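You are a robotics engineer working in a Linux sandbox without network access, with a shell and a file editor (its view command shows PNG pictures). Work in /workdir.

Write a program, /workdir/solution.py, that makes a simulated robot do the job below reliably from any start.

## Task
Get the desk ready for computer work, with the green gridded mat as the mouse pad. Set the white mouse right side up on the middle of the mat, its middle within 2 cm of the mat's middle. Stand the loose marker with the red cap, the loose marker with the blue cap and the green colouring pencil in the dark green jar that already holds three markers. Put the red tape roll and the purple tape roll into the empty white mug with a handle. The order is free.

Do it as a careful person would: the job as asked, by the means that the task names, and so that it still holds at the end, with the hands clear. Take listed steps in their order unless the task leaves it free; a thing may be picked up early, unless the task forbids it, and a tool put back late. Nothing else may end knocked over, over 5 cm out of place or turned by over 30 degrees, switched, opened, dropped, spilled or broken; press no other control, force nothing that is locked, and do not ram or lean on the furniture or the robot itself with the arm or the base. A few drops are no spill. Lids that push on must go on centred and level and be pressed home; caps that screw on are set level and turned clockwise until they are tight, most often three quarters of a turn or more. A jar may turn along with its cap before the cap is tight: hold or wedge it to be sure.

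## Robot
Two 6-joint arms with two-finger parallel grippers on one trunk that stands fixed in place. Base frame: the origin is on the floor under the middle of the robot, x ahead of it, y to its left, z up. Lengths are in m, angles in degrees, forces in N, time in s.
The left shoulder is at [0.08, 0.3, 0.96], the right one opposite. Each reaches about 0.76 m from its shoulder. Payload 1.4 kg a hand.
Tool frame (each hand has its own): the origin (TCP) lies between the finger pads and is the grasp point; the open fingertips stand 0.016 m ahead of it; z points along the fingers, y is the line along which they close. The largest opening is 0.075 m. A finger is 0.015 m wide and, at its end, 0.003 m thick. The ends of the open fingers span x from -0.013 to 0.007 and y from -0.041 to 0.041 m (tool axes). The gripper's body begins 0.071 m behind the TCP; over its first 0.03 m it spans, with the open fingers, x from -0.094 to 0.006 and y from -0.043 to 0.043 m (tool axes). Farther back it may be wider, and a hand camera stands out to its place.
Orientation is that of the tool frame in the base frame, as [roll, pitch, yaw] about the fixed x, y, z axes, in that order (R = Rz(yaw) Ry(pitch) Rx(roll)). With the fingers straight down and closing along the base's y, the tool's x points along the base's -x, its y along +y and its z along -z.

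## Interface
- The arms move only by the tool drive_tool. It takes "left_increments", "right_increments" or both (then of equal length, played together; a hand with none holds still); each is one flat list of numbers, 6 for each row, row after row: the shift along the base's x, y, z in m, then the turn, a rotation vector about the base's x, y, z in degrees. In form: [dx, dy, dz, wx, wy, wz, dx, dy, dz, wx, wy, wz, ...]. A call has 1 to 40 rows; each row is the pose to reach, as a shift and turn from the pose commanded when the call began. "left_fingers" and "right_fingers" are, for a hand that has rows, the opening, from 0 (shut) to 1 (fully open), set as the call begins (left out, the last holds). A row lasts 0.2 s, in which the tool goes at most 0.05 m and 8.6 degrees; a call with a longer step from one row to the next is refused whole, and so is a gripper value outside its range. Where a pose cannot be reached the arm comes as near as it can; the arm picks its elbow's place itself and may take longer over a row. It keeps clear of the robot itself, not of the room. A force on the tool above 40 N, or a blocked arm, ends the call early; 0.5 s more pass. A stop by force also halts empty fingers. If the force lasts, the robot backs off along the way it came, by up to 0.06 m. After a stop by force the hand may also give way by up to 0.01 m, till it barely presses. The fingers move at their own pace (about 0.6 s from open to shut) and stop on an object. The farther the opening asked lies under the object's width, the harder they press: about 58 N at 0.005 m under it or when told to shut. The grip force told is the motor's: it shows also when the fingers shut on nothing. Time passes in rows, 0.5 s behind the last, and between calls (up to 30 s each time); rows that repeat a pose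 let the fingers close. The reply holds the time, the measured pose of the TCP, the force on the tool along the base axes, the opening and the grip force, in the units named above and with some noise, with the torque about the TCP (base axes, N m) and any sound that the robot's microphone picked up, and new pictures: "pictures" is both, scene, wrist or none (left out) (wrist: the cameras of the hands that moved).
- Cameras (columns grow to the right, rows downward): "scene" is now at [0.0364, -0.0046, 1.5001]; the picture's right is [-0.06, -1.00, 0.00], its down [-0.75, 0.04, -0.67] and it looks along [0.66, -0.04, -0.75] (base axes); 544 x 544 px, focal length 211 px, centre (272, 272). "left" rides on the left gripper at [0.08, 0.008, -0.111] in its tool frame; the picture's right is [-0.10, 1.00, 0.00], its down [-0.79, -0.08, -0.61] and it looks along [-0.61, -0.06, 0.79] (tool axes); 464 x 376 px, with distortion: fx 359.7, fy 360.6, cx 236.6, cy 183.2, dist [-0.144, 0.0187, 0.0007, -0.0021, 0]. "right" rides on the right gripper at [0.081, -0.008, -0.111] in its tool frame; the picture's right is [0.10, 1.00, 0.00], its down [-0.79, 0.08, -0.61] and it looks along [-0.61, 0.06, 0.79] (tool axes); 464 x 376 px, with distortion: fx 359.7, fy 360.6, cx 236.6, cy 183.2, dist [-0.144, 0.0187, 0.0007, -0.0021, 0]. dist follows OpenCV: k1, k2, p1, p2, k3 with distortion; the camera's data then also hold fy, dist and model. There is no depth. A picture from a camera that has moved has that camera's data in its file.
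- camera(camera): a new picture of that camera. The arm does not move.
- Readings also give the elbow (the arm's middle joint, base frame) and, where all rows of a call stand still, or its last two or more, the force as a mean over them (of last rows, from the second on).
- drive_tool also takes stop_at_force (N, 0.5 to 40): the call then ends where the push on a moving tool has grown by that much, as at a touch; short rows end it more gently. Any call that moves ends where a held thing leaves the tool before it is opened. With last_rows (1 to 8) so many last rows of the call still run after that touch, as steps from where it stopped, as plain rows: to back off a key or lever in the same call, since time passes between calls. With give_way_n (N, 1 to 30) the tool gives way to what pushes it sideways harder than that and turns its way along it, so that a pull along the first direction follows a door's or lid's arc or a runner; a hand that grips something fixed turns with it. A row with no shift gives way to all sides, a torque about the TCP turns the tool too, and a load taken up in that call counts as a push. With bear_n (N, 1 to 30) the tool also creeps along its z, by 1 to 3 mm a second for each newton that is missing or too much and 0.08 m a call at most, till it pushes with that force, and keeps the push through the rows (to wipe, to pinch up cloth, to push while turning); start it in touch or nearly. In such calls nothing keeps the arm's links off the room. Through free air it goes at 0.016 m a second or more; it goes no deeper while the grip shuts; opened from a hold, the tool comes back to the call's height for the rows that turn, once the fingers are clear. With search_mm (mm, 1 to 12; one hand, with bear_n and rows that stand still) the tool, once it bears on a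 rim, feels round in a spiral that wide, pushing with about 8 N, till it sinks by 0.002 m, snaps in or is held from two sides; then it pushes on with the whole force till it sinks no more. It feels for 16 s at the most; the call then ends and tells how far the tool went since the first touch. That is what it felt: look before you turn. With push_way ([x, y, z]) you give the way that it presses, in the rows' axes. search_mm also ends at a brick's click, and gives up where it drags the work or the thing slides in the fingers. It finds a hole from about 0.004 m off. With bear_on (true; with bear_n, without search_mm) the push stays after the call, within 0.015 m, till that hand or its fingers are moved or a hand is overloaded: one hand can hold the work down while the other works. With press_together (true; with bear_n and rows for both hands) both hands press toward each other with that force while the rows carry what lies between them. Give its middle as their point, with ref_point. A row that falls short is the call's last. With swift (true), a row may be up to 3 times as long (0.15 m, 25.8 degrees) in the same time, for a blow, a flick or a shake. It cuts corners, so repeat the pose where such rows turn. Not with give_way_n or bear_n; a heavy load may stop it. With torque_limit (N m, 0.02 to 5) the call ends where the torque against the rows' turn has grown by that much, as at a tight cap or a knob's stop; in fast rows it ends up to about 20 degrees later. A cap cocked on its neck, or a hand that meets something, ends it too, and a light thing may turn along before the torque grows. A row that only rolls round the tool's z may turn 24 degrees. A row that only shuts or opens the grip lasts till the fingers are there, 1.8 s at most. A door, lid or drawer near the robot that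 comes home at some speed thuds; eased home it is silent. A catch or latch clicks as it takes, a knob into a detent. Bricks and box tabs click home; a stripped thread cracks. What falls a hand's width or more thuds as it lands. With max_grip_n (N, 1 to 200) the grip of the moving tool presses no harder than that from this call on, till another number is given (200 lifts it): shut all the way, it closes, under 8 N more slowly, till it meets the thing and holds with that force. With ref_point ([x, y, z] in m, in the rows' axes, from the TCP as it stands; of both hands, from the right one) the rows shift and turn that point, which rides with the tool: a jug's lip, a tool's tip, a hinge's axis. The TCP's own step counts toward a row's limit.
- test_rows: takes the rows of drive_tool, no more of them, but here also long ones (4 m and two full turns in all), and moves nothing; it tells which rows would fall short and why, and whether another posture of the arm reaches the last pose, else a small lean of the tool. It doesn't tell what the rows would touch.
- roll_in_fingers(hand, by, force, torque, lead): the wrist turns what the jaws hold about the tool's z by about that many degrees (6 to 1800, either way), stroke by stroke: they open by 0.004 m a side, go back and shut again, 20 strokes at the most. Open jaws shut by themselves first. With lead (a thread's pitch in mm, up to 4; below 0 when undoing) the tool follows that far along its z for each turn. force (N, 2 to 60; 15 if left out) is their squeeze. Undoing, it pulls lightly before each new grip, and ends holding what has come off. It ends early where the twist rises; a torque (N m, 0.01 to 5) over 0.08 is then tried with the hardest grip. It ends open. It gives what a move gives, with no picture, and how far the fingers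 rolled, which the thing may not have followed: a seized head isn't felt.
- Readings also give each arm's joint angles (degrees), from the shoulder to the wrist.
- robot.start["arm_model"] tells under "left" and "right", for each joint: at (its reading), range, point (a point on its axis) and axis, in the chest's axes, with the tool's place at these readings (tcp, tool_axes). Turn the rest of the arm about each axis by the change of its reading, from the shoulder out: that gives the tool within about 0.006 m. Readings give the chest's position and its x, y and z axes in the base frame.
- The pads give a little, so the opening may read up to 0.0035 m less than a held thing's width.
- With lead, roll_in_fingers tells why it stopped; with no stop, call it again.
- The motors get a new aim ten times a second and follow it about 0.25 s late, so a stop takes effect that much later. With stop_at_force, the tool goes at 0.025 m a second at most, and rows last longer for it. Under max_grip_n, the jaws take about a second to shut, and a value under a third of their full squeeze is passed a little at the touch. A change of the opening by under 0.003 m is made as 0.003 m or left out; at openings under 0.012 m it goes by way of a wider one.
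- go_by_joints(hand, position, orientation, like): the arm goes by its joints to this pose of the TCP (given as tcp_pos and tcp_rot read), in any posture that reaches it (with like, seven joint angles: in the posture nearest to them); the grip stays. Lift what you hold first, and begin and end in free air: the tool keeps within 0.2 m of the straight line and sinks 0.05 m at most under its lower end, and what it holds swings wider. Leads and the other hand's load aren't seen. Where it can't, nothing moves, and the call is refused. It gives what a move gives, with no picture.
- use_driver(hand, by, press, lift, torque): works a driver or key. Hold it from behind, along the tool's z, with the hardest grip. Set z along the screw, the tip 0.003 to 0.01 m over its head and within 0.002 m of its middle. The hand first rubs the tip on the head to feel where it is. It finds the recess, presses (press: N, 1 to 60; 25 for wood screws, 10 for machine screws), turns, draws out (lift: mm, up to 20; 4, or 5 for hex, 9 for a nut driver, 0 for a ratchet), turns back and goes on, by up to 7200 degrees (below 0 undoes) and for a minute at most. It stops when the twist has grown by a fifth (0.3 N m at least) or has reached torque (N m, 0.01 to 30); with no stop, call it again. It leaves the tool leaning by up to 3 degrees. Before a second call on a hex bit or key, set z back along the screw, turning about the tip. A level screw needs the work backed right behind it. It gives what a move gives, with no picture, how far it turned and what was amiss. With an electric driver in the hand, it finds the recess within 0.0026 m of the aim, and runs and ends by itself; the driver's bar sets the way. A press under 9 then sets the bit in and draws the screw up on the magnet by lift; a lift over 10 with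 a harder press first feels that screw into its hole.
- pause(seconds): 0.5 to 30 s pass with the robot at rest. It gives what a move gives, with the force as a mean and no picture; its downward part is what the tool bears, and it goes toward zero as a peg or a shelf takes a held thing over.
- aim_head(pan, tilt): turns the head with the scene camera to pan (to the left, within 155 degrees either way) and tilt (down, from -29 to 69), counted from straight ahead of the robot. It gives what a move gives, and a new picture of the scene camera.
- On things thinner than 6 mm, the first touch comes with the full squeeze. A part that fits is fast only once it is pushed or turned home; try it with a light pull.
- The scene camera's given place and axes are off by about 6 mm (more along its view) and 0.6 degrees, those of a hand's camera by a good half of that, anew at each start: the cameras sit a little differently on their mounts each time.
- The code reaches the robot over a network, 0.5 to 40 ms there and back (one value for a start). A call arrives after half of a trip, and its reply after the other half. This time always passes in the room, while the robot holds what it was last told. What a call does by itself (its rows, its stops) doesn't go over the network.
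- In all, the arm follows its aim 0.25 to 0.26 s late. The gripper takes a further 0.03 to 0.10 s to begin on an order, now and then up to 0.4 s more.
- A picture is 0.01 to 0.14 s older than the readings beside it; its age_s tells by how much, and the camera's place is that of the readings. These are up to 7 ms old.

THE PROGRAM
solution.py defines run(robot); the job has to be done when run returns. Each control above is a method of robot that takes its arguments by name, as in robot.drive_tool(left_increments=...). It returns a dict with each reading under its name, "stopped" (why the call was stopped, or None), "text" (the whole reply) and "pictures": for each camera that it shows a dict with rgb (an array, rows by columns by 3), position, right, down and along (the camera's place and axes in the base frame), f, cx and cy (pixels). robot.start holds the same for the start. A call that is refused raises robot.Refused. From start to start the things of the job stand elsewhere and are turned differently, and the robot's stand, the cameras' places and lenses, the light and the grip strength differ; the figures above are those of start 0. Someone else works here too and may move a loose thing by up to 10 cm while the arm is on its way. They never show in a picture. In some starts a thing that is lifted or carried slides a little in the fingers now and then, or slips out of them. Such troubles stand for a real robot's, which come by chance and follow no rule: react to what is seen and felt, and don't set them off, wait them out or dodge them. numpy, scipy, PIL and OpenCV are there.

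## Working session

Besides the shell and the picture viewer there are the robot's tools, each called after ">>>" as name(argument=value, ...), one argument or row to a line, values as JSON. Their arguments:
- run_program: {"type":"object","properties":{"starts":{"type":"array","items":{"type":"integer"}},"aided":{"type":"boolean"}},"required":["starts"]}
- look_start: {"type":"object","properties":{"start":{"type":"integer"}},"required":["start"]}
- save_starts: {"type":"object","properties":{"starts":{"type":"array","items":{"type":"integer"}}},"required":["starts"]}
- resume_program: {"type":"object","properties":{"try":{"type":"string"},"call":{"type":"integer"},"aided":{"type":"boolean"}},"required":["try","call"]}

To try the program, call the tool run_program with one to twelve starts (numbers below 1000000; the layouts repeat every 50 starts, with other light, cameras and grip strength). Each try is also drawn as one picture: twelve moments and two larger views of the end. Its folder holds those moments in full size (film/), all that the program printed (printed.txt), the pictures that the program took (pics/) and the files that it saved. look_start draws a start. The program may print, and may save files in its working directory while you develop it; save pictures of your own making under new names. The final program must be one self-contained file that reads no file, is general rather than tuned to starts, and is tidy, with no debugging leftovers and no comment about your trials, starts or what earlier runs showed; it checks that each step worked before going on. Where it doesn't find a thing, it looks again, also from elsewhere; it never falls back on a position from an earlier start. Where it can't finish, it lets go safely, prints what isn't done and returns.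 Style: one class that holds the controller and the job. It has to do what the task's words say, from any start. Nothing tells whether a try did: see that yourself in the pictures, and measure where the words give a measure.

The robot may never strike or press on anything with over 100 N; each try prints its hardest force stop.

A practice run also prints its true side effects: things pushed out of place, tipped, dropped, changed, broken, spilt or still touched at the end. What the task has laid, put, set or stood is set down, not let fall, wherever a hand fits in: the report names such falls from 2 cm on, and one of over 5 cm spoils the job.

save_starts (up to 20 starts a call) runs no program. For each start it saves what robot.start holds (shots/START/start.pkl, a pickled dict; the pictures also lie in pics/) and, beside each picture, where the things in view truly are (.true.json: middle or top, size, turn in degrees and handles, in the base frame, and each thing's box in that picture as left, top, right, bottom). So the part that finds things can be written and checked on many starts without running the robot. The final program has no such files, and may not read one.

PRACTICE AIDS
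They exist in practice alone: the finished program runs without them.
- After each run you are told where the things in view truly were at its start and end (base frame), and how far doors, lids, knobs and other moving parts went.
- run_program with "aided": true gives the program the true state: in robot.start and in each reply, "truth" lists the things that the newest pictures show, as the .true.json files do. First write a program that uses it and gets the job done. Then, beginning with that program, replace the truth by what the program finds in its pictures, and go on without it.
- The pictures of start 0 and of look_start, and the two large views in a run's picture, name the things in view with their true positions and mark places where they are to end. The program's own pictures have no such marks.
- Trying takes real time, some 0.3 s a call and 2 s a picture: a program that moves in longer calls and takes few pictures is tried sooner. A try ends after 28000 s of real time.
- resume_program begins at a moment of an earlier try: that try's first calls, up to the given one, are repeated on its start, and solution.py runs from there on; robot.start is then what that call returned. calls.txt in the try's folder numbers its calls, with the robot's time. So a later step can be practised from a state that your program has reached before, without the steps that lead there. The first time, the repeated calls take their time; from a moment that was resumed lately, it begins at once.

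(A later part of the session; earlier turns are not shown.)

```bash
cd /workdir && cat src/c_*.py src/d_*.py
```

```text
# ---------------------------------------------------------------- free space

def post(place, radius, height):
    """An upright cylinder on the desk."""
    return block(place, 0.0, (0.0, 0.0), height, radius)


def block(place, yaw, half, height, radius=0.0):
    """An upright box on the desk, its corners rounded by radius."""
    return Record(place=at_height(place, 0.0), axes=about("z", yaw), half=np.array(half), radius=radius,
                  top=DESK + height)


# The robot's own mounting plate, shoulders and neck.
OWN_BODY = [block((0.038, 0.0), 0.0, (0.118, 0.41), 0.145), post((0.06, 0.3), 0.05, 0.25),
            post((0.06, -0.3), 0.05, 0.25), post((0.0, 0.0), 0.04, 0.8)]


def distance_to(solid, points):
    if hasattr(solid, "spheres"):
        return np.min([length(points - ball[:3]) - ball[3] for ball in solid.spheres], 0)
    beyond = np.abs((points - solid.place) @ solid.axes[:, :2]) - solid.half
    aside = length(np.maximum(beyond, 0)) + np.minimum(beyond.max(-1), 0) - solid.radius
    above = points[..., 2] - solid.top
    return np.hypot(np.maximum(aside, 0), np.maximum(above, 0)) + np.minimum(np.maximum(aside, above), 0)


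def finger_points(opening, levels):
    """Points on the four long edges of both fingers, in the tool frame."""
    flare, thickness = (np.interp(-levels, -FINGER_PROFILE[:, 0], FINGER_PROFILE[:, k]) for k in (1, 2))
    return np.concatenate([np.c_[x + 0 * levels, side * (opening / 2 + y * thickness), levels]
                           for x, y in ((FINGER_BACK, 0), (FINGER_BACK, 1), (flare, 0), (flare, 0.8))
                           for side in (1, -1)])


def arm_spheres(arm, q, opening, load):
    """Centres and radii of spheres that cover forearm and hand, and after those the fingers and a load."""
    wide = max(0.026, opening / 2 + 0.012)
    balls = [[x, y, -0.069, 0.021] for x in (-0.079, -0.044, -0.007) for y in (-wide, wide)]
    balls += [[-0.044, 0, z, 0.036] for z in (-0.09, -0.13, -0.17)]
    balls += [[0.087, arm.eye[1], -0.12, 0.018], [0.055, arm.eye[1], -0.12, 0.011], [0.025, 0, -0.12, 0.012]]
    fingers = finger_points(opening, FINGER_PROFILE[[0, 2, 4, 6], 0])
    balls = np.r_[balls, np.c_[fingers, np.tile([0.0, 0.002, 0.003, 0.004], 8)], load]
    place, axes = true_pose(arm, q)
    centres = place[..., None, :] + balls[:, :3] @ np.swapaxes(axes, -1, -2)
    wrist = place + axes @ arm.wrist
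    out, lift, lean = level(arm.sign * q[..., 0]), q[..., 1:2], np.pi - q[..., 1:4].sum(-1, keepdims=True)
    knuckle = wrist - arm.links[3] * (out * np.sin(lean) - UP * np.cos(lean))
    motor = wrist + 0.06 * (out * np.cos(lean) + UP * np.sin(lean))
    elbow = arm.base + out * (arm.links[0] + arm.links[1] * np.sin(lift)) + UP * arm.links[1] * np.cos(lift)
    links = np.stack([motor] + [knuckle + share * (elbow - knuckle) for share in (0, 0.33, 0.67, 1)], -2)
    return np.concatenate([links, centres], -2), np.r_[0.045, 0.052, 0.045, 0.045, 0.06, balls[:, 3]]


def clearance(arm, q, solids, opening, load, touching=False):
    """Least gap from the arm and its load to the solids and the desk, which fingers and load may be touching."""
    reachable = joint_room(arm, q) > 0
    centres, radii = arm_spheres(arm, q[reachable], opening, load)
    gaps = centres[..., 2] - DESK
    gaps[..., BODY_SPHERES:] += touching
    for solid in solids:
        gaps = np.minimum(gaps, distance_to(solid, centres))
    result = np.full(reachable.shape, -1.0)
    result[reachable] = (gaps - radii).min(-1)
    return result


def stroke_costs(arm, places, axes, solids, opening, load):
    """Joints along strokes (tool places, one orientation each) and how cramped each stroke is."""
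    q = joints_for(arm, places, np.broadcast_to(axes[:, None], places.shape + (3,)))
    room = joint_room(arm, q).min(1)
    gap = np.full(len(q), -1.0)
    gap[room > 0.025] = clearance(arm, q[room > 0.025], solids, opening, load, True).min(1)
    cost = 3 * ramp(room, 0.2, 0.025) ** 2 + 6 * ramp(gap, 0.018, 0.0) ** 2 + 2000 * np.maximum(-gap, 0)
    return q, np.where(gap > -0.004, cost, np.inf)


def straight(arm, start, start_axes, goal, goal_axes, step):
    """Joint waypoints along a straight line of the tool."""
    swing = turn_vector(goal_axes @ start_axes.T)
    count = int(np.ceil(max(length(goal - start), 0.25 * length(swing), 1e-6) / step))
    share = np.arange(1, count + 1)[:, None] / count
    return joints_for(arm, start + share * (goal - start), turn(share * swing) @ start_axes)


def find_path(arm, start, goal, solids, margin=0.015):
    """Short joint waypoints to the goal that keep a margin, or None."""
    inside = np.clip(start, arm.limits[:, 0] + 1e-3, arm.limits[:, 1] - 1e-3)
    inside[2] = max(inside[2], arm.crook + np.radians(10.1))
    ends = np.array([inside, goal])
    end_places, end_gaps = true_pose(arm, ends)[0], clearance(arm, ends, solids, arm.opening, arm.load)

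    def free(routes):
        q = np.concatenate([np.linspace(routes[:, k], routes[:, k + 1], 14, axis=1)
                            for k in range(routes.shape[1] - 1)], 1)
        away = length(true_pose(arm, q)[0][:, :, None] - end_places)
        needed = np.minimum((end_gaps - 0.003 + 0.1 * away).min(-1), margin)
        return (clearance(arm, q, solids, arm.opening, arm.load) >= needed).all(1)

    if free(np.linspace(*ends, 3)[None])[0]:
        return [goal]
    random = np.random.default_rng(0)
    for spread in (0.05, 0.1, 0.2, 0.3, 0.45, 0.6):
        shares = np.sort(random.uniform(-0.1, 1.1, (150, 2, 1)), 1)
        vias = inside + shares * (goal - inside) + spread * random.normal(size=(150, 2, 6))
        vias[..., 1] -= spread * random.uniform(0, 1, (150, 1))
        routes = np.concatenate([np.broadcast_to(inside, (150, 1, 6)), vias, np.broadcast_to(goal, (150, 1, 6))], 1)
        routes = routes[(joint_room(arm, vias) > 0.03).all(1)]
        routes = routes[free(routes)] if len(routes) else routes
        if len(routes):
            return list(routes[np.argmin(length(np.diff(routes, axis=1) * [2, 3, 2, 1, 1, 0.5]).sum(1)), 1:])
    return None


# ---------------------------------------------------------------- things and how to hold them

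def pen_shape(long, radius, anchor, sides, ends):
    """A pen along x. Its edges are sought at sides (x, y, part) and ends (x, way, part)."""
    half = long / 2 - radius
    return Record(kind="pen", half=np.array([half, 0.0]), radius=radius, height=2 * radius, thin=0.8 * radius,
                  sides=np.array(sides), ends=np.array(ends), anchor=anchor, overhang=0.05, tries=200,
                  sure=0.75 if anchor else 0.6, pinched=2 * radius + np.array([-0.004, 0.004]), released=2 * radius + 0.007,
                  balls=np.array([[x, 0, 0, radius] for x in np.linspace(-half, half, 9)]))


def round_shape(kind, radius, inner, height, sure):
    return Record(kind=kind, half=np.zeros(2), radius=radius, inner=inner, height=height, thin=0.004, anchor=0.0,
                  stations=np.linspace(-0.4, 0.4, int(height / 0.012)) * height, overhang=0.0, tries=4000,
                  sure=sure, pinched=radius - inner + np.array([-0.005, 0.007]), released=radius - inner + 0.0105,
                  balls=np.c_[(radius - height / 2) * level(np.arange(8) * np.pi / 4), np.full(8, height / 2)])


MARKER = pen_shape(0.14, 0.0062, 0.048,
                   [[x, y, 0] for x in np.r_[-0.064, np.linspace(0.03, 0.064, 6)] for y in (0.0063, -0.0063)]
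                   + [[x, y, 1] for x in np.linspace(-0.054, 0.02, 9) for y in (0.0056, -0.0056)],
                   [[0.07, 1, 0], [0.07, 1, 0], [0.025, -1, 0], [-0.069, -1, 0]])
PENCIL = pen_shape(0.158, 0.0035, 0.0, [[x, y, y > 0] for x in np.linspace(-0.068, 0.068, 18) for y in (0.0035, -0.0035)],
                   [[0.073 * way, way, part] for way in (1, -1) for part in (0, 1)])
ROLL = round_shape("roll", 0.023, 0.0145, 0.015, 0.7)
MUG = round_shape("mug", 0.04, 0.036, 0.095, 0.58)
JAR = round_shape("jar", 0.0345, 0.0325, 0.1, 0.7)
CANDLE = round_shape("candle", 0.04, 0.04, 0.087, 0.43)
MOUSE = Record(kind="mouse", half=np.array([0.0185, 0.0]), radius=0.029, height=0.033, thin=0.01, anchor=0.0,
               dome=np.array([0.049, 0.0295, 0.0165]), overhang=0.0, tries=1500, sure=0.85, pinched=(0.053, 0.062),
               balls=np.array([[x, y, 0, 0.0165] for x, y in ((0.031, 0), (-0.031, 0), (0, 0.0125), (0, -0.0125))]))
VESSEL_FLOOR = DESK + 0.005
# What an edge that is out of sight scores; one that is plainly there scores about 1.
UNSEEN = 0.2


def make_thing(name, shape, colours, vessel=None):
    """Something to be found on the desk; place is None while it is not known to lie there."""
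    return Record(name=name, shape=shape, colours=colours, vessel=vessel, place=None, axes=None,
                  missed_at=None, done=False, failures=0, relays=0)


def solids_of(thing):
    """The body of a thing on the desk, and then what stands out of it."""
    shape, yaw = thing.shape, heading(thing.axes[:, 0])
    solids = [block(thing.place, yaw, shape.half, shape.height + 0.001, shape.radius)]
    if shape is MUG:
        solids.append(block(thing.place + 0.055 * level(yaw), yaw, (0.016, 0.0), 0.085, 0.007))
    if shape is JAR:
        solids.append(post(thing.place, 0.028, 0.15))
    return solids


def load_of(shape, place, axes):
    """Spheres that cover a thing with this pose."""
    return np.c_[place + shape.balls[:, :3] @ axes.T, shape.balls[:, 3]]


def biting(points, axes, tip_height):
    """Tool places that put the fingers' middle line through points, their lowest corner at a height."""
    rise = axes[:, 2]
    corner = np.abs(rise[:, 0]) * 0.006
    back = (tip_height + corner - points[:, 2]) / (rise @ FINGER_WAY)
    return points - apply(axes, FINGER_TIP - back[:, None] * FINGER_WAY)


def pen_grasps(shape, near_end):
    """Grasps across a pen, with its longer part toward the tool's x."""
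    insets = (0.013, 0.023) if near_end else (0.05, 0.07, 0.03, 0.016)
    end, inset, lean, side = combinations((0, np.pi), insets, np.radians(np.arange(-25, 26, 5)),
                                          np.radians(np.arange(-12, 13, 3))).T
    axes = tool_axes(end, 0.0, side) @ about("y", lean)
    points = level(end) * (shape.half[0] + shape.radius - inset)[:, None]
    opening = 2 * shape.radius + 0.013
    cost = (side * 0.033 / shape.radius) ** 2 * 4 + ((lean - 0.12) / 0.35) ** 2 + 20 * np.abs(inset - insets[0])
    tips = -shape.radius + np.abs(np.sin(side)) * opening / 4
    return biting(points, axes, tips), axes, cost, opening


def roll_grasps(shape, _):
    """Grasps on the wall of a roll, one finger in its hole."""
    azimuth, lean, wall = combinations(np.radians(np.arange(0, 360, 10)), np.radians(np.arange(0, 56, 5)), (1, -1)).T
    axes = tool_axes(azimuth, lean)
    points = axes[:, :, 1] * (0.0165 * wall)[:, None] + shape.height / 2 * UP
    return biting(points, axes, 0.003 - shape.height / 2), axes, ((lean - 0.33) / 0.3) ** 2, 0.028


def mouse_grasps(shape, _):
    """Grasps across the middle of the mouse."""
    azimuth, lean, side = combinations((0, np.pi), np.radians(np.arange(-10, 51, 5)), np.radians([-6, -3, 0, 3, 6])).T
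    axes = tool_axes(azimuth, 0.0, side) @ about("y", -lean)
    points = np.tile([0.0, 0.0, -0.006], (len(axes), 1))
    tips = 0.002 - shape.height / 2 + np.abs(np.sin(side)) * FULL_OPENING / 2
    return biting(points, axes, tips), axes, ((lean - 0.25) / 0.4) ** 2 + (side / 0.07) ** 2, FULL_OPENING


def approach(places, axes):
    """Strokes that come to these tool poses from behind and, at last, from above."""
    above = places + 0.025 * UP
    return np.stack([above + 0.035 * unit(UP - 2 * axes[:, :, 2]), above, places], 1)


def grasps_of(arm, thing, solids, near_end=True):
    """The grasps that an arm can make on a thing, easiest first; poses are in the thing's own axes."""
    family = {"pen": pen_grasps, "roll": roll_grasps, "mouse": mouse_grasps}[thing.shape.kind]
    places, axes, cost, opening = family(thing.shape, near_end)
    strokes = approach(thing.place + places @ thing.axes.T, thing.axes @ axes)
    q, cramp = stroke_costs(arm, strokes, thing.axes @ axes, solids, opening, NO_LOAD)
    cost = cost + cramp
    return [Record(arm=arm, place=places[k], axes=axes[k], opening=opening, hover=q[k, 0], cost=cost[k])
            for k in np.argsort(cost) if np.isfinite(cost[k])]


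def hold_of(shape, grasp):
    """Pose of a thing in the tool frame once it is held by this grasp."""
    return Record(shape=shape, place=-grasp.place @ grasp.axes, axes=grasp.axes.T, opening=grasp.opening)


def cheapest(strokes, extra=0.0):
    """The best of many strokes, or None."""
    cost = strokes.cost + extra
    if not np.isfinite(cost).any():
        return None
    k = np.argmin(cost)
    return Record(joints=strokes.joints[k], places=strokes.places[k], axes=strokes.axes[k], cost=strokes.cost[k])


def apart(axes, others):
    """Roughly the angle between orientations."""
    return np.linalg.norm(axes - others, axis=(-2, -1)) / np.sqrt(2)


def lay_strokes(arm, hold, spots, yaws, cost, solids):
    """Ways to lay the held thing down on these spots, each turned by the yaw that goes with it."""
    axes = about("z", yaws) @ hold.axes.T
    places = approach(spots + hold.shape.height / 2 * UP - axes @ hold.place, axes)
    q, cramp = stroke_costs(arm, places, axes, solids, hold.opening, load_of(hold.shape, hold.place, hold.axes))
    return Record(joints=q, places=places, axes=axes, cost=cost + cramp)


@cache
def mug_entries(place, axis):
    """The ways in which a hand fits into the mug with a roll that has this place and axis in the tool frame.

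    Gives the hand's orientations, the TCP's place from the middle of the rim as the
    lowest point enters, how much deeper it can go, and the roll's depth then.
    """
    across = unit(np.cross(axis, [0.0, 1.0, 0.0]))
    rim = ROLL.radius * level(np.arange(16) * np.pi / 8)[:, :2] @ [across, np.cross(axis, across)]
    faces = [place + rim + way * ROLL.height / 2 * np.array(axis) for way in (1, -1)]
    points = np.concatenate(faces + [finger_points(0.017, np.arange(0.016, -0.051, -0.003))])
    axes = tool_axes(0.0, *combinations(np.radians(np.arange(0, 51, 5)), np.radians(np.arange(-25, 26, 5))).T)
    turned = points @ axes.transpose(0, 2, 1)
    flat, lowest = turned[..., :2], turned[..., 2].min(1)
    depth, middle, fitting = np.zeros(len(axes)), np.zeros((len(axes), 2)), np.arange(len(axes))
    for trial in np.arange(0.03, 0.075, 0.002):
        inside = (turned[fitting, :, 2] < (lowest[fitting] + trial)[:, None])[..., None]
        centre = (np.where(inside, flat[fitting], 1).min(1) + np.where(inside, flat[fitting], -1).max(1)) / 2
        for share in 0.09 / np.arange(2, 14):
            away = np.where(inside, flat[fitting] - centre[:, None], 0)
            centre += share * away[np.arange(len(away)), np.argmax(length(away), 1)]
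        fits = length(away).max(1) < MUG.inner - 0.002
        fitting = fitting[fits]
        depth[fitting], middle[fitting] = trial, centre[fits]
    sunk = depth + lowest - (axes @ place)[:, 2]
    return [column[depth > 0] for column in (axes, -at_height(middle, lowest), depth, sunk)]


def mug_strokes(arm, hold, mug, floor, solids):
    """Ways to reach down into the mug with a held roll, the nearer to the floor the better."""
    axes, entry, depth, sunk = mug_entries(tuple(hold.place.round(4)), tuple(hold.axes[:, 2].round(2)))
    k, swing = combinations(np.arange(len(depth)), np.arange(-90, 91, 15)).T
    turned = about("z", heading(mug.place - arm.base) + np.radians(swing))
    entry = at_height(mug.place, DESK + MUG.height) + apply(turned, entry[k])
    places = np.stack([entry + 0.018 * UP, entry - depth[k, None] * UP], 1)
    q, cramp = stroke_costs(arm, places, turned @ axes[k], solids, 0.017, NO_LOAD)
    fall = DESK + MUG.height - sunk[k] - ROLL.height / 2 - floor
    return Record(joints=q, places=places, axes=turned @ axes[k], cost=cramp + (fall / 0.017) ** 3)


def pen_ends(hold):
    """The tip of a held pen that goes down, and the way to it, in the tool frame."""
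    way = hold.axes[:, 0] * np.sign(hold.axes[0, 0])
    return hold.place + way * (hold.shape.half[0] + hold.shape.radius), way


def jar_strokes(arm, hold, jar, solids):
    """Ways to bring a held pen over the jar's rim from the side and to lower it inside the wall."""
    foot, way = pen_ends(hold)
    swing, slant = combinations(np.radians(np.arange(-45, 46, 7.5)), np.radians([0, 3, 6])).T
    azimuth = heading(jar.place - arm.base) + swing
    axes = tool_axes(azimuth, np.arctan2(way[0], way[2]) + slant)
    out, slope = -level(azimuth), -axes @ way
    entry = at_height(jar.place, DESK + JAR.height + 0.016) + out * (JAR.inner - hold.shape.radius - 0.007)
    feet = np.stack([entry + 0.03 * out, entry, entry - slope * (entry[:, 2:] - VESSEL_FLOOR + 0.003)], 1)
    places = feet - (axes @ foot)[:, None]
    q, cramp = stroke_costs(arm, places, axes, solids, 2 * hold.shape.radius + 0.006, NO_LOAD)
    return Record(joints=q, places=places, axes=axes, cost=cramp + (swing / 0.6) ** 2 + (slant / 0.1) ** 2)


def finger_mask(arm, opening):
    """Pixels of a hand camera that the arm's own fingers leave free."""
    view = changed(arm.lens, place=arm.eye + arm.error[12:15], axes=turn(arm.error[15:18]) @ arm.eye_axes)
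    points = finger_points(opening, FINGER_PROFILE[:, 0])
    free = np.ones(view.rgb.shape[:2], np.uint8)
    for side in (1, -1):
        cv2.fillConvexPoly(free, cv2.convexHull(project(view, points[points[:, 1] * side > 0]).astype(np.int32)), 0)
    return cv2.erode(free, np.ones((9, 9))).astype(np.float32)


def viewpoint(arm, points, wanted, solids, blockers=(), distance=0.25):
    """Joints from which the hand camera sees the points, looking as nearly along the wanted way as it can."""
    random = np.random.default_rng(0)
    middle = points.mean(0)
    swing, lean, side, roll, far, up, across = random.uniform(
        [-0.7, -0.3, -0.6, -1.9, 0.75, -0.5, -0.15], [0.7, 1.3, 0.6, 1.9, 1.7, -0.3, 0.15], (8000, 7)).T
    axes = tool_axes(heading(middle - arm.base) + swing, lean, side, roll)
    look = apply(axes, unit(np.c_[up, across, np.ones(len(up))]))
    q = joints_for(arm, middle - look * (far * distance)[:, None] - axes @ arm.eye, axes)
    cost = 6 * length(look - unit(wanted)) + 3 * np.abs(np.log(far)) + 0.2 * np.abs(roll)
    order = np.argsort(np.where(joint_room(arm, q) > 0.08, cost, np.inf))[:min(1500, (joint_room(arm, q) > 0.08).sum())]
    q, cost = q[order], cost[order]
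    eyes, eye_axes = eye_pose(arm, q)
    pixels = project(changed(arm.lens, place=eyes[:, None], axes=eye_axes), points)
    seen = sample(cv2.erode(finger_mask(arm, FULL_OPENING), np.ones((21, 21)), borderValue=0), pixels) > 0.5
    for blocker in blockers:
        rays = points + np.linspace(0.1, 0.8, 8)[:, None, None, None] * (eyes[:, None] - points)
        seen &= distance_to(blocker, rays).min(0) > -0.012
    gap = clearance(arm, q, list(solids) + list(blockers), FULL_OPENING, NO_LOAD)
    cost = np.where(gap > 0.02, cost + 15 * (1 - seen.mean(1)), np.inf)
    return q[np.argmin(cost)] if np.isfinite(cost).any() else None


def whole_arm(arm, q, opening, load):
    """Spheres (x, y, z, radius) that cover an arm from its shoulder to its load."""
    balls = np.column_stack(arm_spheres(arm, q, opening, load))
    upper = np.linspace(np.r_[arm.base, 0.034], balls[4] * [1, 1, 1, 0.7], 6, endpoint=False)
    keep = (balls[:, 3] > 0.015) | (balls[:, 3] == 0) | (np.arange(len(balls)) >= len(balls) - len(load))
    return np.r_[upper, balls[keep]]


def outline_of(arm, postures, opening, load):
    """The arm in these postures, as something for the other arm to keep away from."""
    return Record(spheres=np.concatenate([whole_arm(arm, q, opening, load) for q in postures]) + [0, 0, 0, 0.02])
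```

```bash
cd /workdir && cat src/e_*.py
```

```text
# ---------------------------------------------------------------- finding things

def desk_tone(views, mat, free):
    """Logarithm of the desk's colour round the mat, which serves as a camera's grey card."""
    local = combinations(np.arange(-0.17, 0.17, 0.004), np.arange(-0.14, 0.14, 0.004))
    beyond = (np.abs(local) - MAT_HALF).max(1)
    ring = at_height(mat, DESK) + at_height(local[(beyond > 0.008) & (beyond < 0.035)], 0.0) @ about("z", mat[2]).T
    pixels = np.concatenate([sample(np.dstack([view.rgb, free]), project(view, ring)) for view in views])
    return np.log(np.median(pixels[pixels[:, 3] > 0.99, :3], 0) + 6)


def painted(view, tone, free):
    """The view with a map for each colour that matters; free marks the pixels to go by."""
    logs = np.log(blur(view.rgb, 0.6) + 6)
    r, g, b = np.moveaxis(logs - tone + [0.16, 0.0, -0.09], -1, 0)
    warm, cool, light = r - g, b - g, (r + g + b) / 3
    colours = dict(
        red=ramp(warm, 0.3, 0.55) * ramp(cool, -0.4, -0.25) * ramp(cool, 0.3, 0.18) * ramp(r, -1.6, -1.1),
        blue=ramp(cool - warm, 0.25, 0.55) * ramp(warm, 0.05, -0.1) * ramp(cool, 0.05, 0.25),
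        purple=ramp(cool, 0.06, 0.2) * ramp(warm, -0.05, 0.06),
        green=ramp(cool - 0.24 * warm, -0.18, -0.42) * ramp(warm, 0.15, 0.0),
        olive=ramp(cool, -0.18, -0.35) * ramp(warm, 0.25, 0.1) * ramp(warm, -0.65, -0.45) * ramp(light, -0.1, -0.4),
        white=ramp(np.abs(warm), 0.18, 0.08) * ramp(np.abs(cool), 0.24, 0.14) * ramp(light, -0.7, -0.2),
        dark=ramp(light, -0.8, -1.2),
        wood=ramp(np.abs(warm - 0.17), 0.13, 0.07) * ramp(np.abs(cool + 0.1), 0.15, 0.09) * ramp(light, -0.7, -0.4))
    return changed(view, logs=np.dstack([logs, free]).astype(np.float32),
                   colours={name: colour * free for name, colour in colours.items()})


def covered(view, points, grow=2):
    """Pixels within the outline of these points."""
    mask = np.zeros(view.rgb.shape[:2], np.uint8)
    cv2.fillConvexPoly(mask, cv2.convexHull(np.clip(project(view, points), -2000, 2000).round().astype(np.int32)), 1)
    return cv2.dilate(mask, np.ones((2 * grow + 1, 2 * grow + 1))) > 0


def robot_mask(view, arms, postures):
    """Pixels of the head camera that the robot leaves free."""
    plate, pixels = OWN_BODY[0], combinations(*map(np.arange, view.rgb.shape[:2]))[:, ::-1]
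    free = distance_to(plate, on_plane(view, pixels, plate.top)) > 0.001
    rays = unit(sight(view, pixels) @ view.axes.T)
    for arm, q in zip(arms, postures):
        for ball in whole_arm(arm, q, arm.opening, arm.load):
            away = ball[:3] - view.place
            free &= rays @ away < np.sqrt(max(away @ away - ball[3] ** 2, 0.0))
    return free.reshape(view.rgb.shape[:2]).astype(np.float32)


def can(thing, low, high, radius=None):
    """Points on two level circles round a thing, at these heights above the desk."""
    ring = (radius or thing.shape.radius) * level(np.arange(24) * np.pi / 12)
    return np.concatenate([at_height(thing.place, DESK + height) + ring for height in (low, high)])


def without(view, mask):
    """The painted view with some pixels left out."""
    return changed(view, logs=view.logs * np.dstack([np.ones(mask.shape)] * 3 + [~mask]).astype(np.float32),
                   colours={name: colour * ~mask for name, colour in view.colours.items()})


def edges_of(shape, eye):
    """Edges of a shape seen from places in its own axes.

    Gives points and outward directions for each place, and for each point its part
    (0 or 1, for the two colours) and whether the background lies beyond it.
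    """
    ring = level(np.arange(24) * np.pi / 12)
    if shape.kind == "pen":
        side = unit(np.cross([1.0, 0.0, 0.0], eye))[:, None]
        x, way, part = np.r_[shape.sides, shape.ends].T
        end = (np.arange(len(x)) >= len(shape.sides))[:, None]
        outward = np.where(end, np.outer(way, [1, 0, 0]), side * way[:, None])
        return np.outer(x, [1, 0, 0]) + outward * ~end, outward, part, np.ones(len(x))
    if shape.kind == "mouse":
        look = unit(eye / shape.dome)[:, None]
        across = unit(np.cross(look, [0.1, 0.0, 0.0]))
        outward = ring[:, :1] * across + ring[:, 1:2] * np.cross(look, across)
        return outward * shape.dome, outward / shape.dome, np.zeros(24, int), np.ones(24)
    top = np.sign(eye[:, None, 2:]) * shape.height / 2 * UP
    behind = (eye @ ring.T < shape.radius)[..., None]
    flank = level(heading(eye)[:, None] + np.outer(np.arccos(np.minimum(shape.radius / length(eye[:, :2]), 1)), [1, -1]))
    flank = np.repeat(flank, len(shape.stations), 1)
    points = np.concatenate([shape.radius * ring + np.where(behind, top, -top), shape.inner * ring + top,
                             shape.radius * flank + np.outer(np.tile(shape.stations, 2), UP)], 1)
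    outward = np.concatenate([ring + 0 * top, -ring + 0 * top, flank], 1)
    part = np.r_[np.zeros(24, int), np.ones(24, int), np.zeros(flank.shape[1], int)]
    return points, outward, part, 1 - part


def match(view, thing, places, axes, reach):
    """For each pose of a thing and each of its parts: the evidence for its edges, and the share of them in sight."""
    eye = apply(axes.transpose(0, 2, 1), view.place - places)
    points, outward, part, backed = edges_of(thing.shape, eye)
    rays = points - eye[:, None]
    outward = unit(outward - unit(rays) * (outward * unit(rays)).sum(-1, keepdims=True))
    pixel = length(rays)[..., None] / view.focus[0]
    inner, outer = (project(view, places[:, None] + (points + outward * way) @ axes.transpose(0, 2, 1))
                    for way in (-np.minimum(np.maximum(reach, pixel), thing.shape.thin), np.maximum(reach, 1.5 * pixel)))
    within, beyond = sample(view.logs, inner), sample(view.logs, outer)
    seen = np.minimum(within[..., 3], beyond[..., 3]) > 0.99
    edge = np.sqrt(np.minimum(length((within - beyond)[..., :3]), 1.5))
    brighter = (within - beyond)[..., :3].sum(-1) > 0
    parts = []
    for k, colour in enumerate(thing.colours):
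        mine = part == k
        if colour in view.colours:
            inside, outside = (sample(view.colours[colour], pixels[:, mine]) for pixels in (inner, outer))
        else:
            inside, outside = 2.0 * brighter[:, mine] if colour == "brighter" else 1.0, 0.0
        gain = inside * (edge[:, mine] + 0.4 * backed[mine]) - 0.5 * outside * backed[mine]
        parts.append([(gain * seen[:, mine]).mean(1), seen[:, mine].mean(1)])
    return np.transpose(parts, (1, 2, 0))


def overall(scores):
    """One score from those of a thing's parts."""
    return np.exp(np.log(np.maximum(scores, 0.02)).mean(-1))


def best_pose(view, thing, starts, moves, in_sight, pull=0.0):
    """The thing at the pose that best explains the picture, with a score for which a share has to be in sight.

    The search begins at starts (shifts and turns from its present pose) and goes on
    along the given moves, in ever smaller steps; pull favours poses near the present one.
    """
    random = np.random.default_rng(0)
    trials = starts
    for size in 0.6 ** np.arange(7):
        places, axes = thing.place + trials[:, :3], turn(trials[:, 3:]) @ thing.axes
        parts = [match(view, thing, places[k:k + 4000], axes[k:k + 4000], 0.003 * size) for k in range(0, len(trials), 4000)]
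        evidence, seen = np.concatenate(parts, 1)
        score = overall(evidence + UNSEEN * (1 - seen))
        order = np.argsort(pull * length(trials * [1, 1, 2, 0.05, 0.05, 0.05]) - score)[:max(3, int(40 * size))]
        trials = np.r_[trials[order], trials[random.choice(order, 500)] + size * random.normal(size=(500, len(moves))) @ moves]
    k = order[0]
    return changed(thing, place=places[k], axes=axes[k], score=overall(evidence[k] / np.maximum(seen[k], in_sight)))


def sliding(shape):
    """Steps in which a thing may lie differently on the desk."""
    moves = np.diag([0.003, 0.003, 0, 0, 0, 0.003 / max(1.5 * shape.half[0], 1e-9)])
    return moves[[0, 1, 5] if shape.half[0] else [0, 1]]


def search_desk(view, thing, desk):
    """The thing at its likeliest place on the desk."""
    shape, cell = thing.shape, 0.004
    ticks = [np.arange(-half, half, cell) for half in desk.half + shape.overhang]
    ground = at_height(desk.place + at_height(combinations(*ticks), 0.0) @ desk.axes.T, DESK + shape.height / 2)
    colour = sample(view.colours[thing.colours[0]], project(view, ground)).reshape(len(ticks[0]), -1)
    size = 0.5 * shape.radius / cell
    likely = (blur(colour, size) - 0.7 * blur(colour, 3 * size + 1)).ravel()
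    yaws = {"pen": np.radians(np.arange(0, 360 if shape.anchor else 180, 4)),
            "mouse": np.radians(np.arange(0, 180, 15))}.get(shape.kind, np.zeros(1))
    cells, yaw = combinations(np.argsort(-likely)[:shape.tries], yaws).T
    starts = np.c_[ground[cells.astype(int)] - shape.anchor * level(yaw), np.outer(yaw, UP)]
    return best_pose(view, changed(thing, place=np.zeros(3), axes=np.eye(3)), starts, sliding(shape), 0.9)


def search_near(view, thing, moves, spread):
    """The thing at its likeliest pose within some steps of the present one."""
    starts = np.random.default_rng(0).uniform(-1, 1, (4000, len(moves))) * spread @ moves
    return best_pose(view, thing, np.r_[starts, starts[:500] / 3], moves, 0.3, 3.0)


def convincing(found):
    """Whether a find scores high enough and is not the one that a closer look has refuted."""
    return found.score > found.shape.sure and (found.missed_at is None or length(found.place - found.missed_at) > 0.015)


def colour_within(view, thing):
    """Area of a thing's colour in the mouth of its vessel, or just above it."""
    vessel = thing.vessel
    region = can(vessel, MUG.height, MUG.height, MUG.inner) if vessel.shape is MUG else can(vessel, 0.11, 0.15, 0.042)
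    pixel = length(region.mean(0) - view.place) / view.focus[0]
    return (view.colours[thing.colours[0]][covered(view, region, 0)] > 0.7).sum() * pixel ** 2


def handle_yaw(view, mug):
    """Heading of the mug's handle."""
    yaws = np.radians(np.arange(0, 360, 5))
    out, up = np.array([[0.052, 0.062, 0.071, 0.072, 0.071, 0.062, 0.052], [0.026, 0.028, 0.04, 0.052, 0.064, 0.076, 0.078]])
    points = at_height(mug.place, DESK) + level(yaws)[:, None] * out[:, None] + np.outer(up, UP)
    white = np.where(covered(view, can(mug, 0.0, MUG.height), 0), 0.6, view.colours["white"])
    return yaws[np.argmax(ndimage.gaussian_filter1d(sample(white, project(view, points)).mean(1), 1.0, mode="wrap"))]


def find_desk(view, mat, bearing):
    """The free part of the desk, and blocks for the wall and for what stands to either side."""
    cell = 0.004
    ahead, aside = np.arange(-0.4, 0.45, cell), np.arange(-0.55, 0.55, cell)
    local = at_height(combinations(ahead, aside), 0.0).reshape(len(ahead), len(aside), 3)

    def plan(colour, yaw):
        return sample(view.colours[colour], project(view, at_height(mat, DESK) + local @ about("z", yaw).T))

    def steps(yaw):
        slope = ndimage.gaussian_filter1d(plan("wood", yaw)[:, np.abs(aside) < 0.32].mean(1), 1.0, order=1)
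        return slope * (ahead < -0.03), -slope * (ahead > 0.06)

    yaw = max(bearing + np.radians(np.arange(-45, 45, 0.5)), key=lambda yaw: sum(step.max() for step in steps(yaw)))
    front, back = (ahead[np.argmax(step)] for step in steps(yaw))
    rows = (ahead > front) & (ahead < back)
    logs = sample(view.logs, project(view, at_height(mat, DESK) + local[rows] @ about("z", yaw).T))[..., :3]
    seam = np.percentile(length(ndimage.gaussian_filter1d(logs, 0.8, axis=1, order=1)), 30, axis=0)
    wood = np.where(aside < -0.15, np.percentile(plan("wood", yaw)[rows], 80, axis=0), 1)
    unbroken = np.roll(np.minimum.accumulate(wood[::-1])[::-1], -3)
    right = aside[np.argmax(ndimage.uniform_filter1d(seam, 3) * unbroken * ramp(aside, -0.55, -0.15) ** 0.5 * (aside < -0.15))]

    def box(near, far, low, high, height):
        middle = at_height(mat, 0.0) + about("z", yaw) @ [(near + far) / 2, (low + high) / 2, 0]
        return block(middle, yaw, ((far - near) / 2, (high - low) / 2), height)

    def corner(colour, deep, wide):
        """Near right corner of the best patch of a colour left of the mat."""
        picture = plan(colour, yaw)
        n, m = int(deep / cell), int(wide / cell)
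        kernel = np.zeros((n + 4, m + 2), np.float32)
        kernel[4:, 2:], kernel[4:, :2], kernel[:4, 2:] = 1 / (n * m), -0.2 / n, -0.08 / m
        fit = cv2.filter2D(picture, -1, kernel, anchor=(2, 4), borderType=cv2.BORDER_CONSTANT)
        fit *= np.outer((ahead > front) & (ahead < back - 0.8 * deep), (aside > 0.1) & (aside < 0.42))
        i, j = np.unravel_index(np.argmax(fit), fit.shape)
        return (ahead[i] - cell / 2, aside[j] - cell / 2) if fit[i, j] > 0.4 else None

    furniture = [box(back + 0.02, back + 0.5, -1.0, 1.0, 1.0), box(front - 0.05, back, right - 0.5, right - 0.045, 0.17)]
    keyboard, stand = corner("white", 0.11, 0.09), corner("dark", 0.17, 0.009)
    if keyboard:
        furniture.append(box(keyboard[0], keyboard[0] + 0.125, keyboard[1], keyboard[1] + 0.4, 0.016))
    if stand:
        furniture.append(box(stand[0], back, stand[1], stand[1] + 0.3, 0.155))
    left = min([found[1] for found in (keyboard, stand) if found] + [0.35])
    return box(front + 0.008, back, right, left, 0.0), furniture
```

```bash
cd /workdir && cat src/m_*.py src/n_*.py src/o_*.py
```

```text
# ---------------------------------------------------------------- the job

class DeskJob:
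    """The robot, what is known of the desk, and the steps of the job. A step that fails raises RuntimeError."""

    def __init__(self, robot):
        self.robot = robot
        self.reply = robot.start
        self.arms = [make_arm(robot.start, hand) for hand in ("left", "right")]
        self.head_error = np.zeros(6)
        self.bearing = np.radians(robot.start["head pan, tilt"][0])
        self.mat, self.desk, self.furniture = None, None, []
        self.mug = make_thing("white mug", MUG, ("white", None))
        self.jar = make_thing("dark green jar", JAR, ("olive", None))
        self.standing = [self.mug, self.jar, make_thing("candle", CANDLE, ("dark", None))]
        self.mouse = make_thing("white mouse", MOUSE, ("white",))
        self.loose = [make_thing("red tape roll", ROLL, ("red", "red"), self.mug),
                      make_thing("purple tape roll", ROLL, ("purple", "purple"), self.mug),
                      make_thing("marker with the red cap", MARKER, ("red", "white"), self.jar),
                      make_thing("marker with the blue cap", MARKER, ("blue", "white"), self.jar),
                      make_thing("green pencil", PENCIL, ("green", "green"), self.jar), self.mouse]

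    # ---- readings

    def call(self, control, **arguments):
        self.reply = {**self.reply, **getattr(self.robot, control)(**arguments)}
        return self.reply

    def joints(self, arm):
        q = read_joints(self.reply, arm.hand)
        return q - JOINT_PLAY * np.clip((arm.aim - q) / np.radians(0.12), -1, 1)

    def pose(self, arm):
        return true_pose(arm, self.joints(arm))

    def width(self, arm):
        return self.reply[arm.hand + "_grip_width"]

    def head_view(self, pan, tilt):
        reply = self.call("aim_head", pan=float(np.clip(np.degrees(pan), -150, 150)), tilt=float(np.degrees(tilt)))
        return corrected_head(make_view(reply["pictures"]["scene"]), self.head_error)

    def hand_view(self, arm):
        self.drive(arm, [arm.aim], pictures="wrist")
        view = make_view(self.reply["pictures"][arm.hand])
        place, axes = eye_pose(arm, self.joints(arm))
        return changed(view, place=place, axes=axes)

    # ---- motion

    def drive(self, arm, path, opening=None, **options):
        """Play joint waypoints, one a row."""
        if opening is not None:
            arm.opening = opening
            options[arm.hand + "_fingers"] = float(opening / FULL_OPENING)
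        for first in range(0, len(path), 40):
            part = np.array(path[first:first + 40])
            places, axes = forward(arm, part)
            rows = np.c_[places - arm.command[0], np.degrees(turn_vector(axes @ arm.command[1].T))]
            reply = self.call("drive_tool", **{arm.hand + "_increments": rows.ravel().tolist()}, **options)
            if reply["stopped"] or "out of reach" in reply["text"]:
                arm.command, arm.aim = read_pose(reply, arm.hand), read_joints(reply, arm.hand)
                raise RuntimeError(reply["stopped"] or f"the {arm.hand} arm fell short of a pose")
            arm.command, arm.aim = (places[-1], axes[-1]), part[-1]

    def rows_to(self, arm, start, goal, step=0.04):
        """Evenly spaced joint waypoints whose tool steps fit into rows."""
        fine = np.linspace(start, goal, 31)
        places, axes = forward(arm, fine)
        shift = length(np.diff(places, axis=0)).max()
        swing = length(turn_vector(axes[1:] @ axes[:-1].transpose(0, 2, 1))).max()
        count = int(np.ceil(30 * max(shift / step, swing / np.radians(190 * step), 1e-6)))
        return list(np.linspace(start, goal, count + 1)[1:])

    def travel(self, arm, waypoints, step=0.04, **options):
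        """Go through joint waypoints, leading each joint by what friction holds it back."""
        path, last, lead = [], self.joints(arm), arm.aim - self.joints(arm)
        for goal in waypoints:
            way = goal - last
            lead = np.clip(lead + 4 * way, *JOINT_DRAG)
            command = np.clip(goal + lead, arm.limits[:, 0] + 0.005, arm.limits[:, 1] - 0.005)
            path += self.rows_to(arm, path[-1] if path else arm.aim, command, step)
            last = goal
        self.drive(arm, path + path[-1:], **options)

    def settle(self, arm, goal, tolerance=0.0015):
        """Nudge the command until the tool rests at the goal."""
        for _ in range(3):
            if length(true_pose(arm, goal)[0] - self.pose(arm)[0]) < tolerance:
                break
            gap, lead = goal - self.joints(arm), arm.aim - self.joints(arm)
            breakaway = np.where(gap > 0, np.maximum(lead, 0.7 * JOINT_DRAG[1]), np.minimum(lead, 0.7 * JOINT_DRAG[0]))
            command = np.where(np.abs(gap) > np.radians(0.1), goal + breakaway, arm.aim)
            self.drive(arm, [command] * 2)

    def slide(self, arm, place, axes, step=0.02):
        """Move the tool along a straight line; returns the joints at its end."""
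        path = straight(arm, *self.pose(arm), place, axes, step)
        if np.isnan(path).any():
            raise RuntimeError(f"a straight move is out of the {arm.hand} arm's reach")
        self.travel(arm, path, 1.5 * step)
        return path[-1]

    def lower(self, arm, place, axes):
        """Bring the tool down to a place in short steps, as far as it goes freely; returns the height left."""
        way = self.pose(arm)[0] - place
        for left in np.r_[np.arange(length(way) - 0.015, 0.012, -0.015), 0.008, 0.004, 0.0]:
            goal = place + left * unit(way)
            self.slide(arm, goal, axes, step=0.01)
            if self.pose(arm)[0][2] > goal[2] + 0.006:
                break
        return self.pose(arm)[0][2] - place[2]

    def move(self, arm, goal, solids=None, **options):
        """Go to a posture round the things on the desk and the other arm."""
        solids = (solids or self.solids()) + [self.outline(self.other(arm))]
        path = find_path(arm, self.joints(arm), goal, solids)
        if path is None:
            raise RuntimeError(f"the {arm.hand} arm finds no way through")
        self.travel(arm, path, **options)

    def grip(self, arm, opening):
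        self.drive(arm, [arm.aim] * 3, opening)
        arm.opening = self.width(arm)

    def other(self, arm):
        return self.arms[arm is self.arms[0]]

    def outline(self, arm):
        return outline_of(arm, [self.joints(arm)], arm.opening, arm.load)

    def solids(self, *left_out):
        """What the arms keep away from, but for some things."""
        names = [thing.name for thing in left_out]
        return OWN_BODY + self.furniture + [solid for thing in self.standing + self.loose
                                            if thing.place is not None and thing.name not in names for solid in solids_of(thing)]

    def folded(self, arm, azimuth, out=0.0):
        """Joints that hold the hand high and close to its shoulder, or farther out."""
        place = at_height(arm.base + (0.29 + out) * level(azimuth), DESK + 0.27)
        return inverse(arm, place, tool_axes(azimuth, 0.25 + 2 * out))

    def park(self, arm):
        """Swing the arm outward until it no longer hides the desk from the head."""
        aside = np.clip(-arm.sign * self.bearing, 0.0, 0.85)
        goal = self.folded(arm, -arm.sign * (0.6 + 2.1 * aside), 0.3 * aside)
        if length(goal - self.joints(arm)) > 0.08:
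            self.move(arm, goal)

    def park_both(self):
        for arm in sorted(self.arms, key=lambda arm: -self.pose(arm)[0][2]):
            self.park(arm)

    # ---- calibration

    def calibrate(self):
        for arm in self.arms:
            self.travel(arm, [self.folded(arm, arm.sign * self.joints(arm)[0])])
        self.calibrate_head()
        self.survey(self.loose)
        for arm in self.arms:
            if not any(self.calibrate_arm(arm, seed) for seed in range(3)):
                raise RuntimeError(f"the {arm.hand} hand's camera cannot make out the mat's grid")

    def calibrate_head(self):
        for offset in np.radians([0, 45, -45, 90, -90]):
            mat = find_mat(self.head_view(self.bearing + offset, np.radians(50)))
            if mat is not None:
                break
            self.park_both()
        else:
            raise RuntimeError("the mat is nowhere to be seen")
        self.bearing = heading(mat)
        self.park_both()
        views = [self.head_view(self.bearing + pan, tilt)
                 for pan, tilt in np.radians([[0, 68], [40, 55], [-40, 55], [-25, 30], [25, 30], [0, 28]])]
        found = find_mat(views[0])
        self.mat, self.head_error = fit_mat(views, mat if found is None else found)

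    def calibration_poses(self, arm, solids, seed):
        """Postures from which the hand camera sees the mat, chosen to tell the most about the arm."""
        middle = at_height(self.mat, MAT_TOP)
        lean, side, roll, distance, dx, dy = np.random.default_rng(seed).uniform(
            [-0.3, -0.7, -2.0, 0.2, -0.04, -0.04], [1.0, 0.7, 2.0, 0.34, 0.04, 0.04], (6000, 6)).T
        axes = tool_axes(heading(middle - arm.base), lean, side, roll)
        look = axes @ unit([-0.45, 0, 0.89])
        places = middle + np.c_[dx, dy, 0 * dx] - look * distance[:, None] - axes @ arm.eye
        q = inverse(arm, places, axes)
        q = q[(joint_room(arm, q) > 0.08) & (places[:, 2] > DESK + 0.13) & (look[:, 2] < -0.6)
              & (places[:, 2] + (axes @ arm.eye)[:, 2] > DESK + 0.2) & (length((places - middle)[:, :2]) < 0.14)]
        q = q[clearance(arm, q, solids, FULL_OPENING, NO_LOAD) > 0.02]
        place, axes = eye_pose(arm, q, 0 * ERROR_SPREAD)
        slopes = []
        for error in np.diag(ERROR_SPREAD):
            moved, turned = eye_pose(arm, q, error)
            slopes.append(np.c_[(moved - place) / 0.001, turn_vector(turned @ axes.transpose(0, 2, 1)) / 0.003])
        slopes = np.stack(slopes, -1)
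        gains = slopes.transpose(0, 2, 1) @ slopes
        known, chosen = np.eye(len(ERROR_SPREAD)), []
        for _ in range(8):
            chosen.append(np.argmax(np.linalg.slogdet(known + gains)[1]))
            known = known + gains[chosen[-1]]
            gains[length(q - q[chosen[-1]]) < 0.3] = 0
        return sorted(q[chosen], key=lambda joints: joints[5])

    def calibrate_arm(self, arm, seed):
        """Measure the arm's errors over the mat; False if the pictures do not bear them out."""
        solids = [changed(solid, radius=solid.radius + 0.02, top=solid.top + 0.02) for solid in self.solids()]
        sightings, views = [], []
        for q in self.calibration_poses(arm, solids, seed):
            if not self.attempt(self.move, arm, q, solids):
                continue
            views.append(self.hand_view(arm))
            seen = pose_from_grid(views[-1], self.mat)
            if seen is not None:
                sightings.append((self.joints(arm), *seen))
                arm.error = fit_arm(arm, sightings)
        self.park(arm)
        if self.follow_mat(self.overview()) or len(sightings) < 6:
            arm.error = 0 * ERROR_SPREAD
            return False
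        arm.error = fit_arm(arm, sightings, eye_shift(arm, np.mean([view.rgb for view in views], 0)))
        arm.tone = desk_tone(views, self.mat, finger_mask(arm, FULL_OPENING))
        return (length(arm_misfit(arm, sightings, arm.error)[:, :3]) < 0.003).sum() >= 6

    # ---- looking

    def overview(self, pan=0.0, tilt=0.45):
        """The desk as the head sees it; it is largest toward the picture's edge."""
        view = self.head_view(self.bearing + pan, tilt)
        free = robot_mask(view, self.arms, [self.joints(arm) for arm in self.arms])
        return painted(view, desk_tone([view], self.mat, free), free)

    def close_view(self, arm):
        return painted(self.hand_view(arm), arm.tone, finger_mask(arm, self.width(arm)))

    def look_at(self, points, way, distance):
        """A close view of some points, from the nearer arm that gets there."""
        for arm in sorted(self.arms, key=lambda arm: length(points.mean(0) - arm.base)):
            q = viewpoint(arm, points, way, self.solids(), distance=distance)
            if q is not None:
                self.park(self.other(arm))
                self.move(arm, q, opening=FULL_OPENING)
                return self.close_view(arm)
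        return self.overview()

    def follow_mat(self, view):
        """Note the mat's new place if it has been moved, and tell whether it has."""
        found = find_mat(view)
        mat = self.mat if found is None else fit_mat([view], found, 0.01)[0]
        moved = length((mat - self.mat)[:2]) + 0.1 * abs(np.sin(mat[2] - self.mat[2])) > 0.006
        self.mat = mat if moved else self.mat
        return moved

    def search(self, view, thing):
        """The likeliest pose of a thing on the desk, the tall things that could be mistaken for it aside."""
        for tall in self.standing:
            if tall is not thing and tall.place is not None:
                view = without(view, covered(view, can(tall, 0.0, tall.shape.height + 0.04 * (tall is self.jar)), 1))
        found = search_desk(view, thing, self.desk)
        return changed(found, axes=about("z", handle_yaw(view, found))) if thing is self.mug else found

    def survey(self, things):
        """Look over the desk for these things and the tall ones, with the arms out of the way."""
        self.attempt(self.park_both)
        view = self.overview()
        self.follow_mat(view)
        if self.desk is None:
            self.desk, self.furniture = find_desk(view, self.mat, self.bearing)
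        for thing in self.standing:
            found = self.search(view, thing)
            if convincing(found) and (thing.place is None or length(found.place - thing.place) > 0.01):
                thing.place, thing.axes = found.place, found.axes
        for thing in things:
            found = self.search(view, thing)
            thing.place, thing.axes = (found.place, found.axes) if convincing(found) else (None, None)

    def further_views(self):
        """The desk from other turns of the head, and then part by part from the hands."""
        yield from (self.overview(pan, tilt) for pan, tilt in ((0.5, 0.6), (-0.5, 0.6)))
        corners = combinations((-0.06, 0.06), (-0.06, 0.06), (0.0,))
        for aside, ahead in ((0.7, -0.45), (0.7, 0.6), (0.0, 0.6), (0.0, -0.45), (-0.7, -0.45), (-0.7, 0.6)):
            middle = np.r_[self.desk.half * [ahead, aside], DESK]
            yield self.look_at(self.desk.place + (middle + corners) @ self.desk.axes.T, -UP, 0.3)

    def seek(self, thing):
        """Look for a thing from more and more places."""
        best = changed(thing, score=0.0)
        for view in self.further_views():
            best = max(best, self.search(view, thing), key=lambda found: found.score)
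            if best.score > thing.shape.sure:
                break
        if best.score < 0.7 * thing.shape.sure:
            raise RuntimeError(f"the {thing.name} is nowhere to be seen")
        thing.place, thing.axes = best.place, best.axes

    def measure(self, view, thing):
        """Correct the pose of a thing from a close view."""
        on_mat = (np.abs((thing.place - at_height(self.mat, 0.0)) @ about("z", self.mat[2]))[:2] < MAT_HALF).all()
        thing.place = at_height(thing.place, (MAT_TOP if on_mat else DESK) + thing.shape.height / 2)
        found = search_near(view, thing, sliding(thing.shape), 6 if thing.shape.half[0] else 18)
        if found.score < 0.6 * thing.shape.sure:
            thing.missed_at, thing.place = thing.place, None
            raise RuntimeError(f"the {thing.name} is not where it was seen")
        thing.place, thing.axes, thing.missed_at = found.place, found.axes, None

    def measure_hold(self, view, arm, thing):
        """Correct how a thing lies in the fingers; returns the view without it."""
        tool, axes = self.pose(arm)
        held = changed(thing, place=tool + axes @ arm.hold.place, axes=axes @ arm.hold.axes)
        swivel = 0.04 * axes[:, 1]
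        moves = np.array([np.r_[0.002 * axes[:, 0], 0, 0, 0], np.r_[0.001 * axes[:, 2], 0, 0, 0],
                          np.r_[np.cross(swivel, held.place - tool - axes @ FINGER_TIP), swivel]])
        found = search_near(view, held, moves, 8)
        if found.score > 0.4:
            held = found
            self.carry(arm, changed(arm.hold, place=(held.place - tool) @ axes, axes=axes.T @ held.axes))
        balls = load_of(thing.shape, held.place, held.axes)
        corners = balls[:, None, :3] + balls[:, None, 3:] * combinations(*[(-1, 1)] * 3)
        return without(view, covered(view, corners.reshape(-1, 3)))

    def inspect(self, vessel):
        """Make sure of a vessel from close by; returns the view."""
        if vessel.place is None:
            self.seek(vessel)
        way = level(self.bearing) * (0.35 if vessel is self.mug else 0.8) - UP
        view = self.look_at(can(vessel, 0.03, vessel.shape.height + 0.02)[::4], way, 0.28)
        self.measure(view, vessel)
        return view
```

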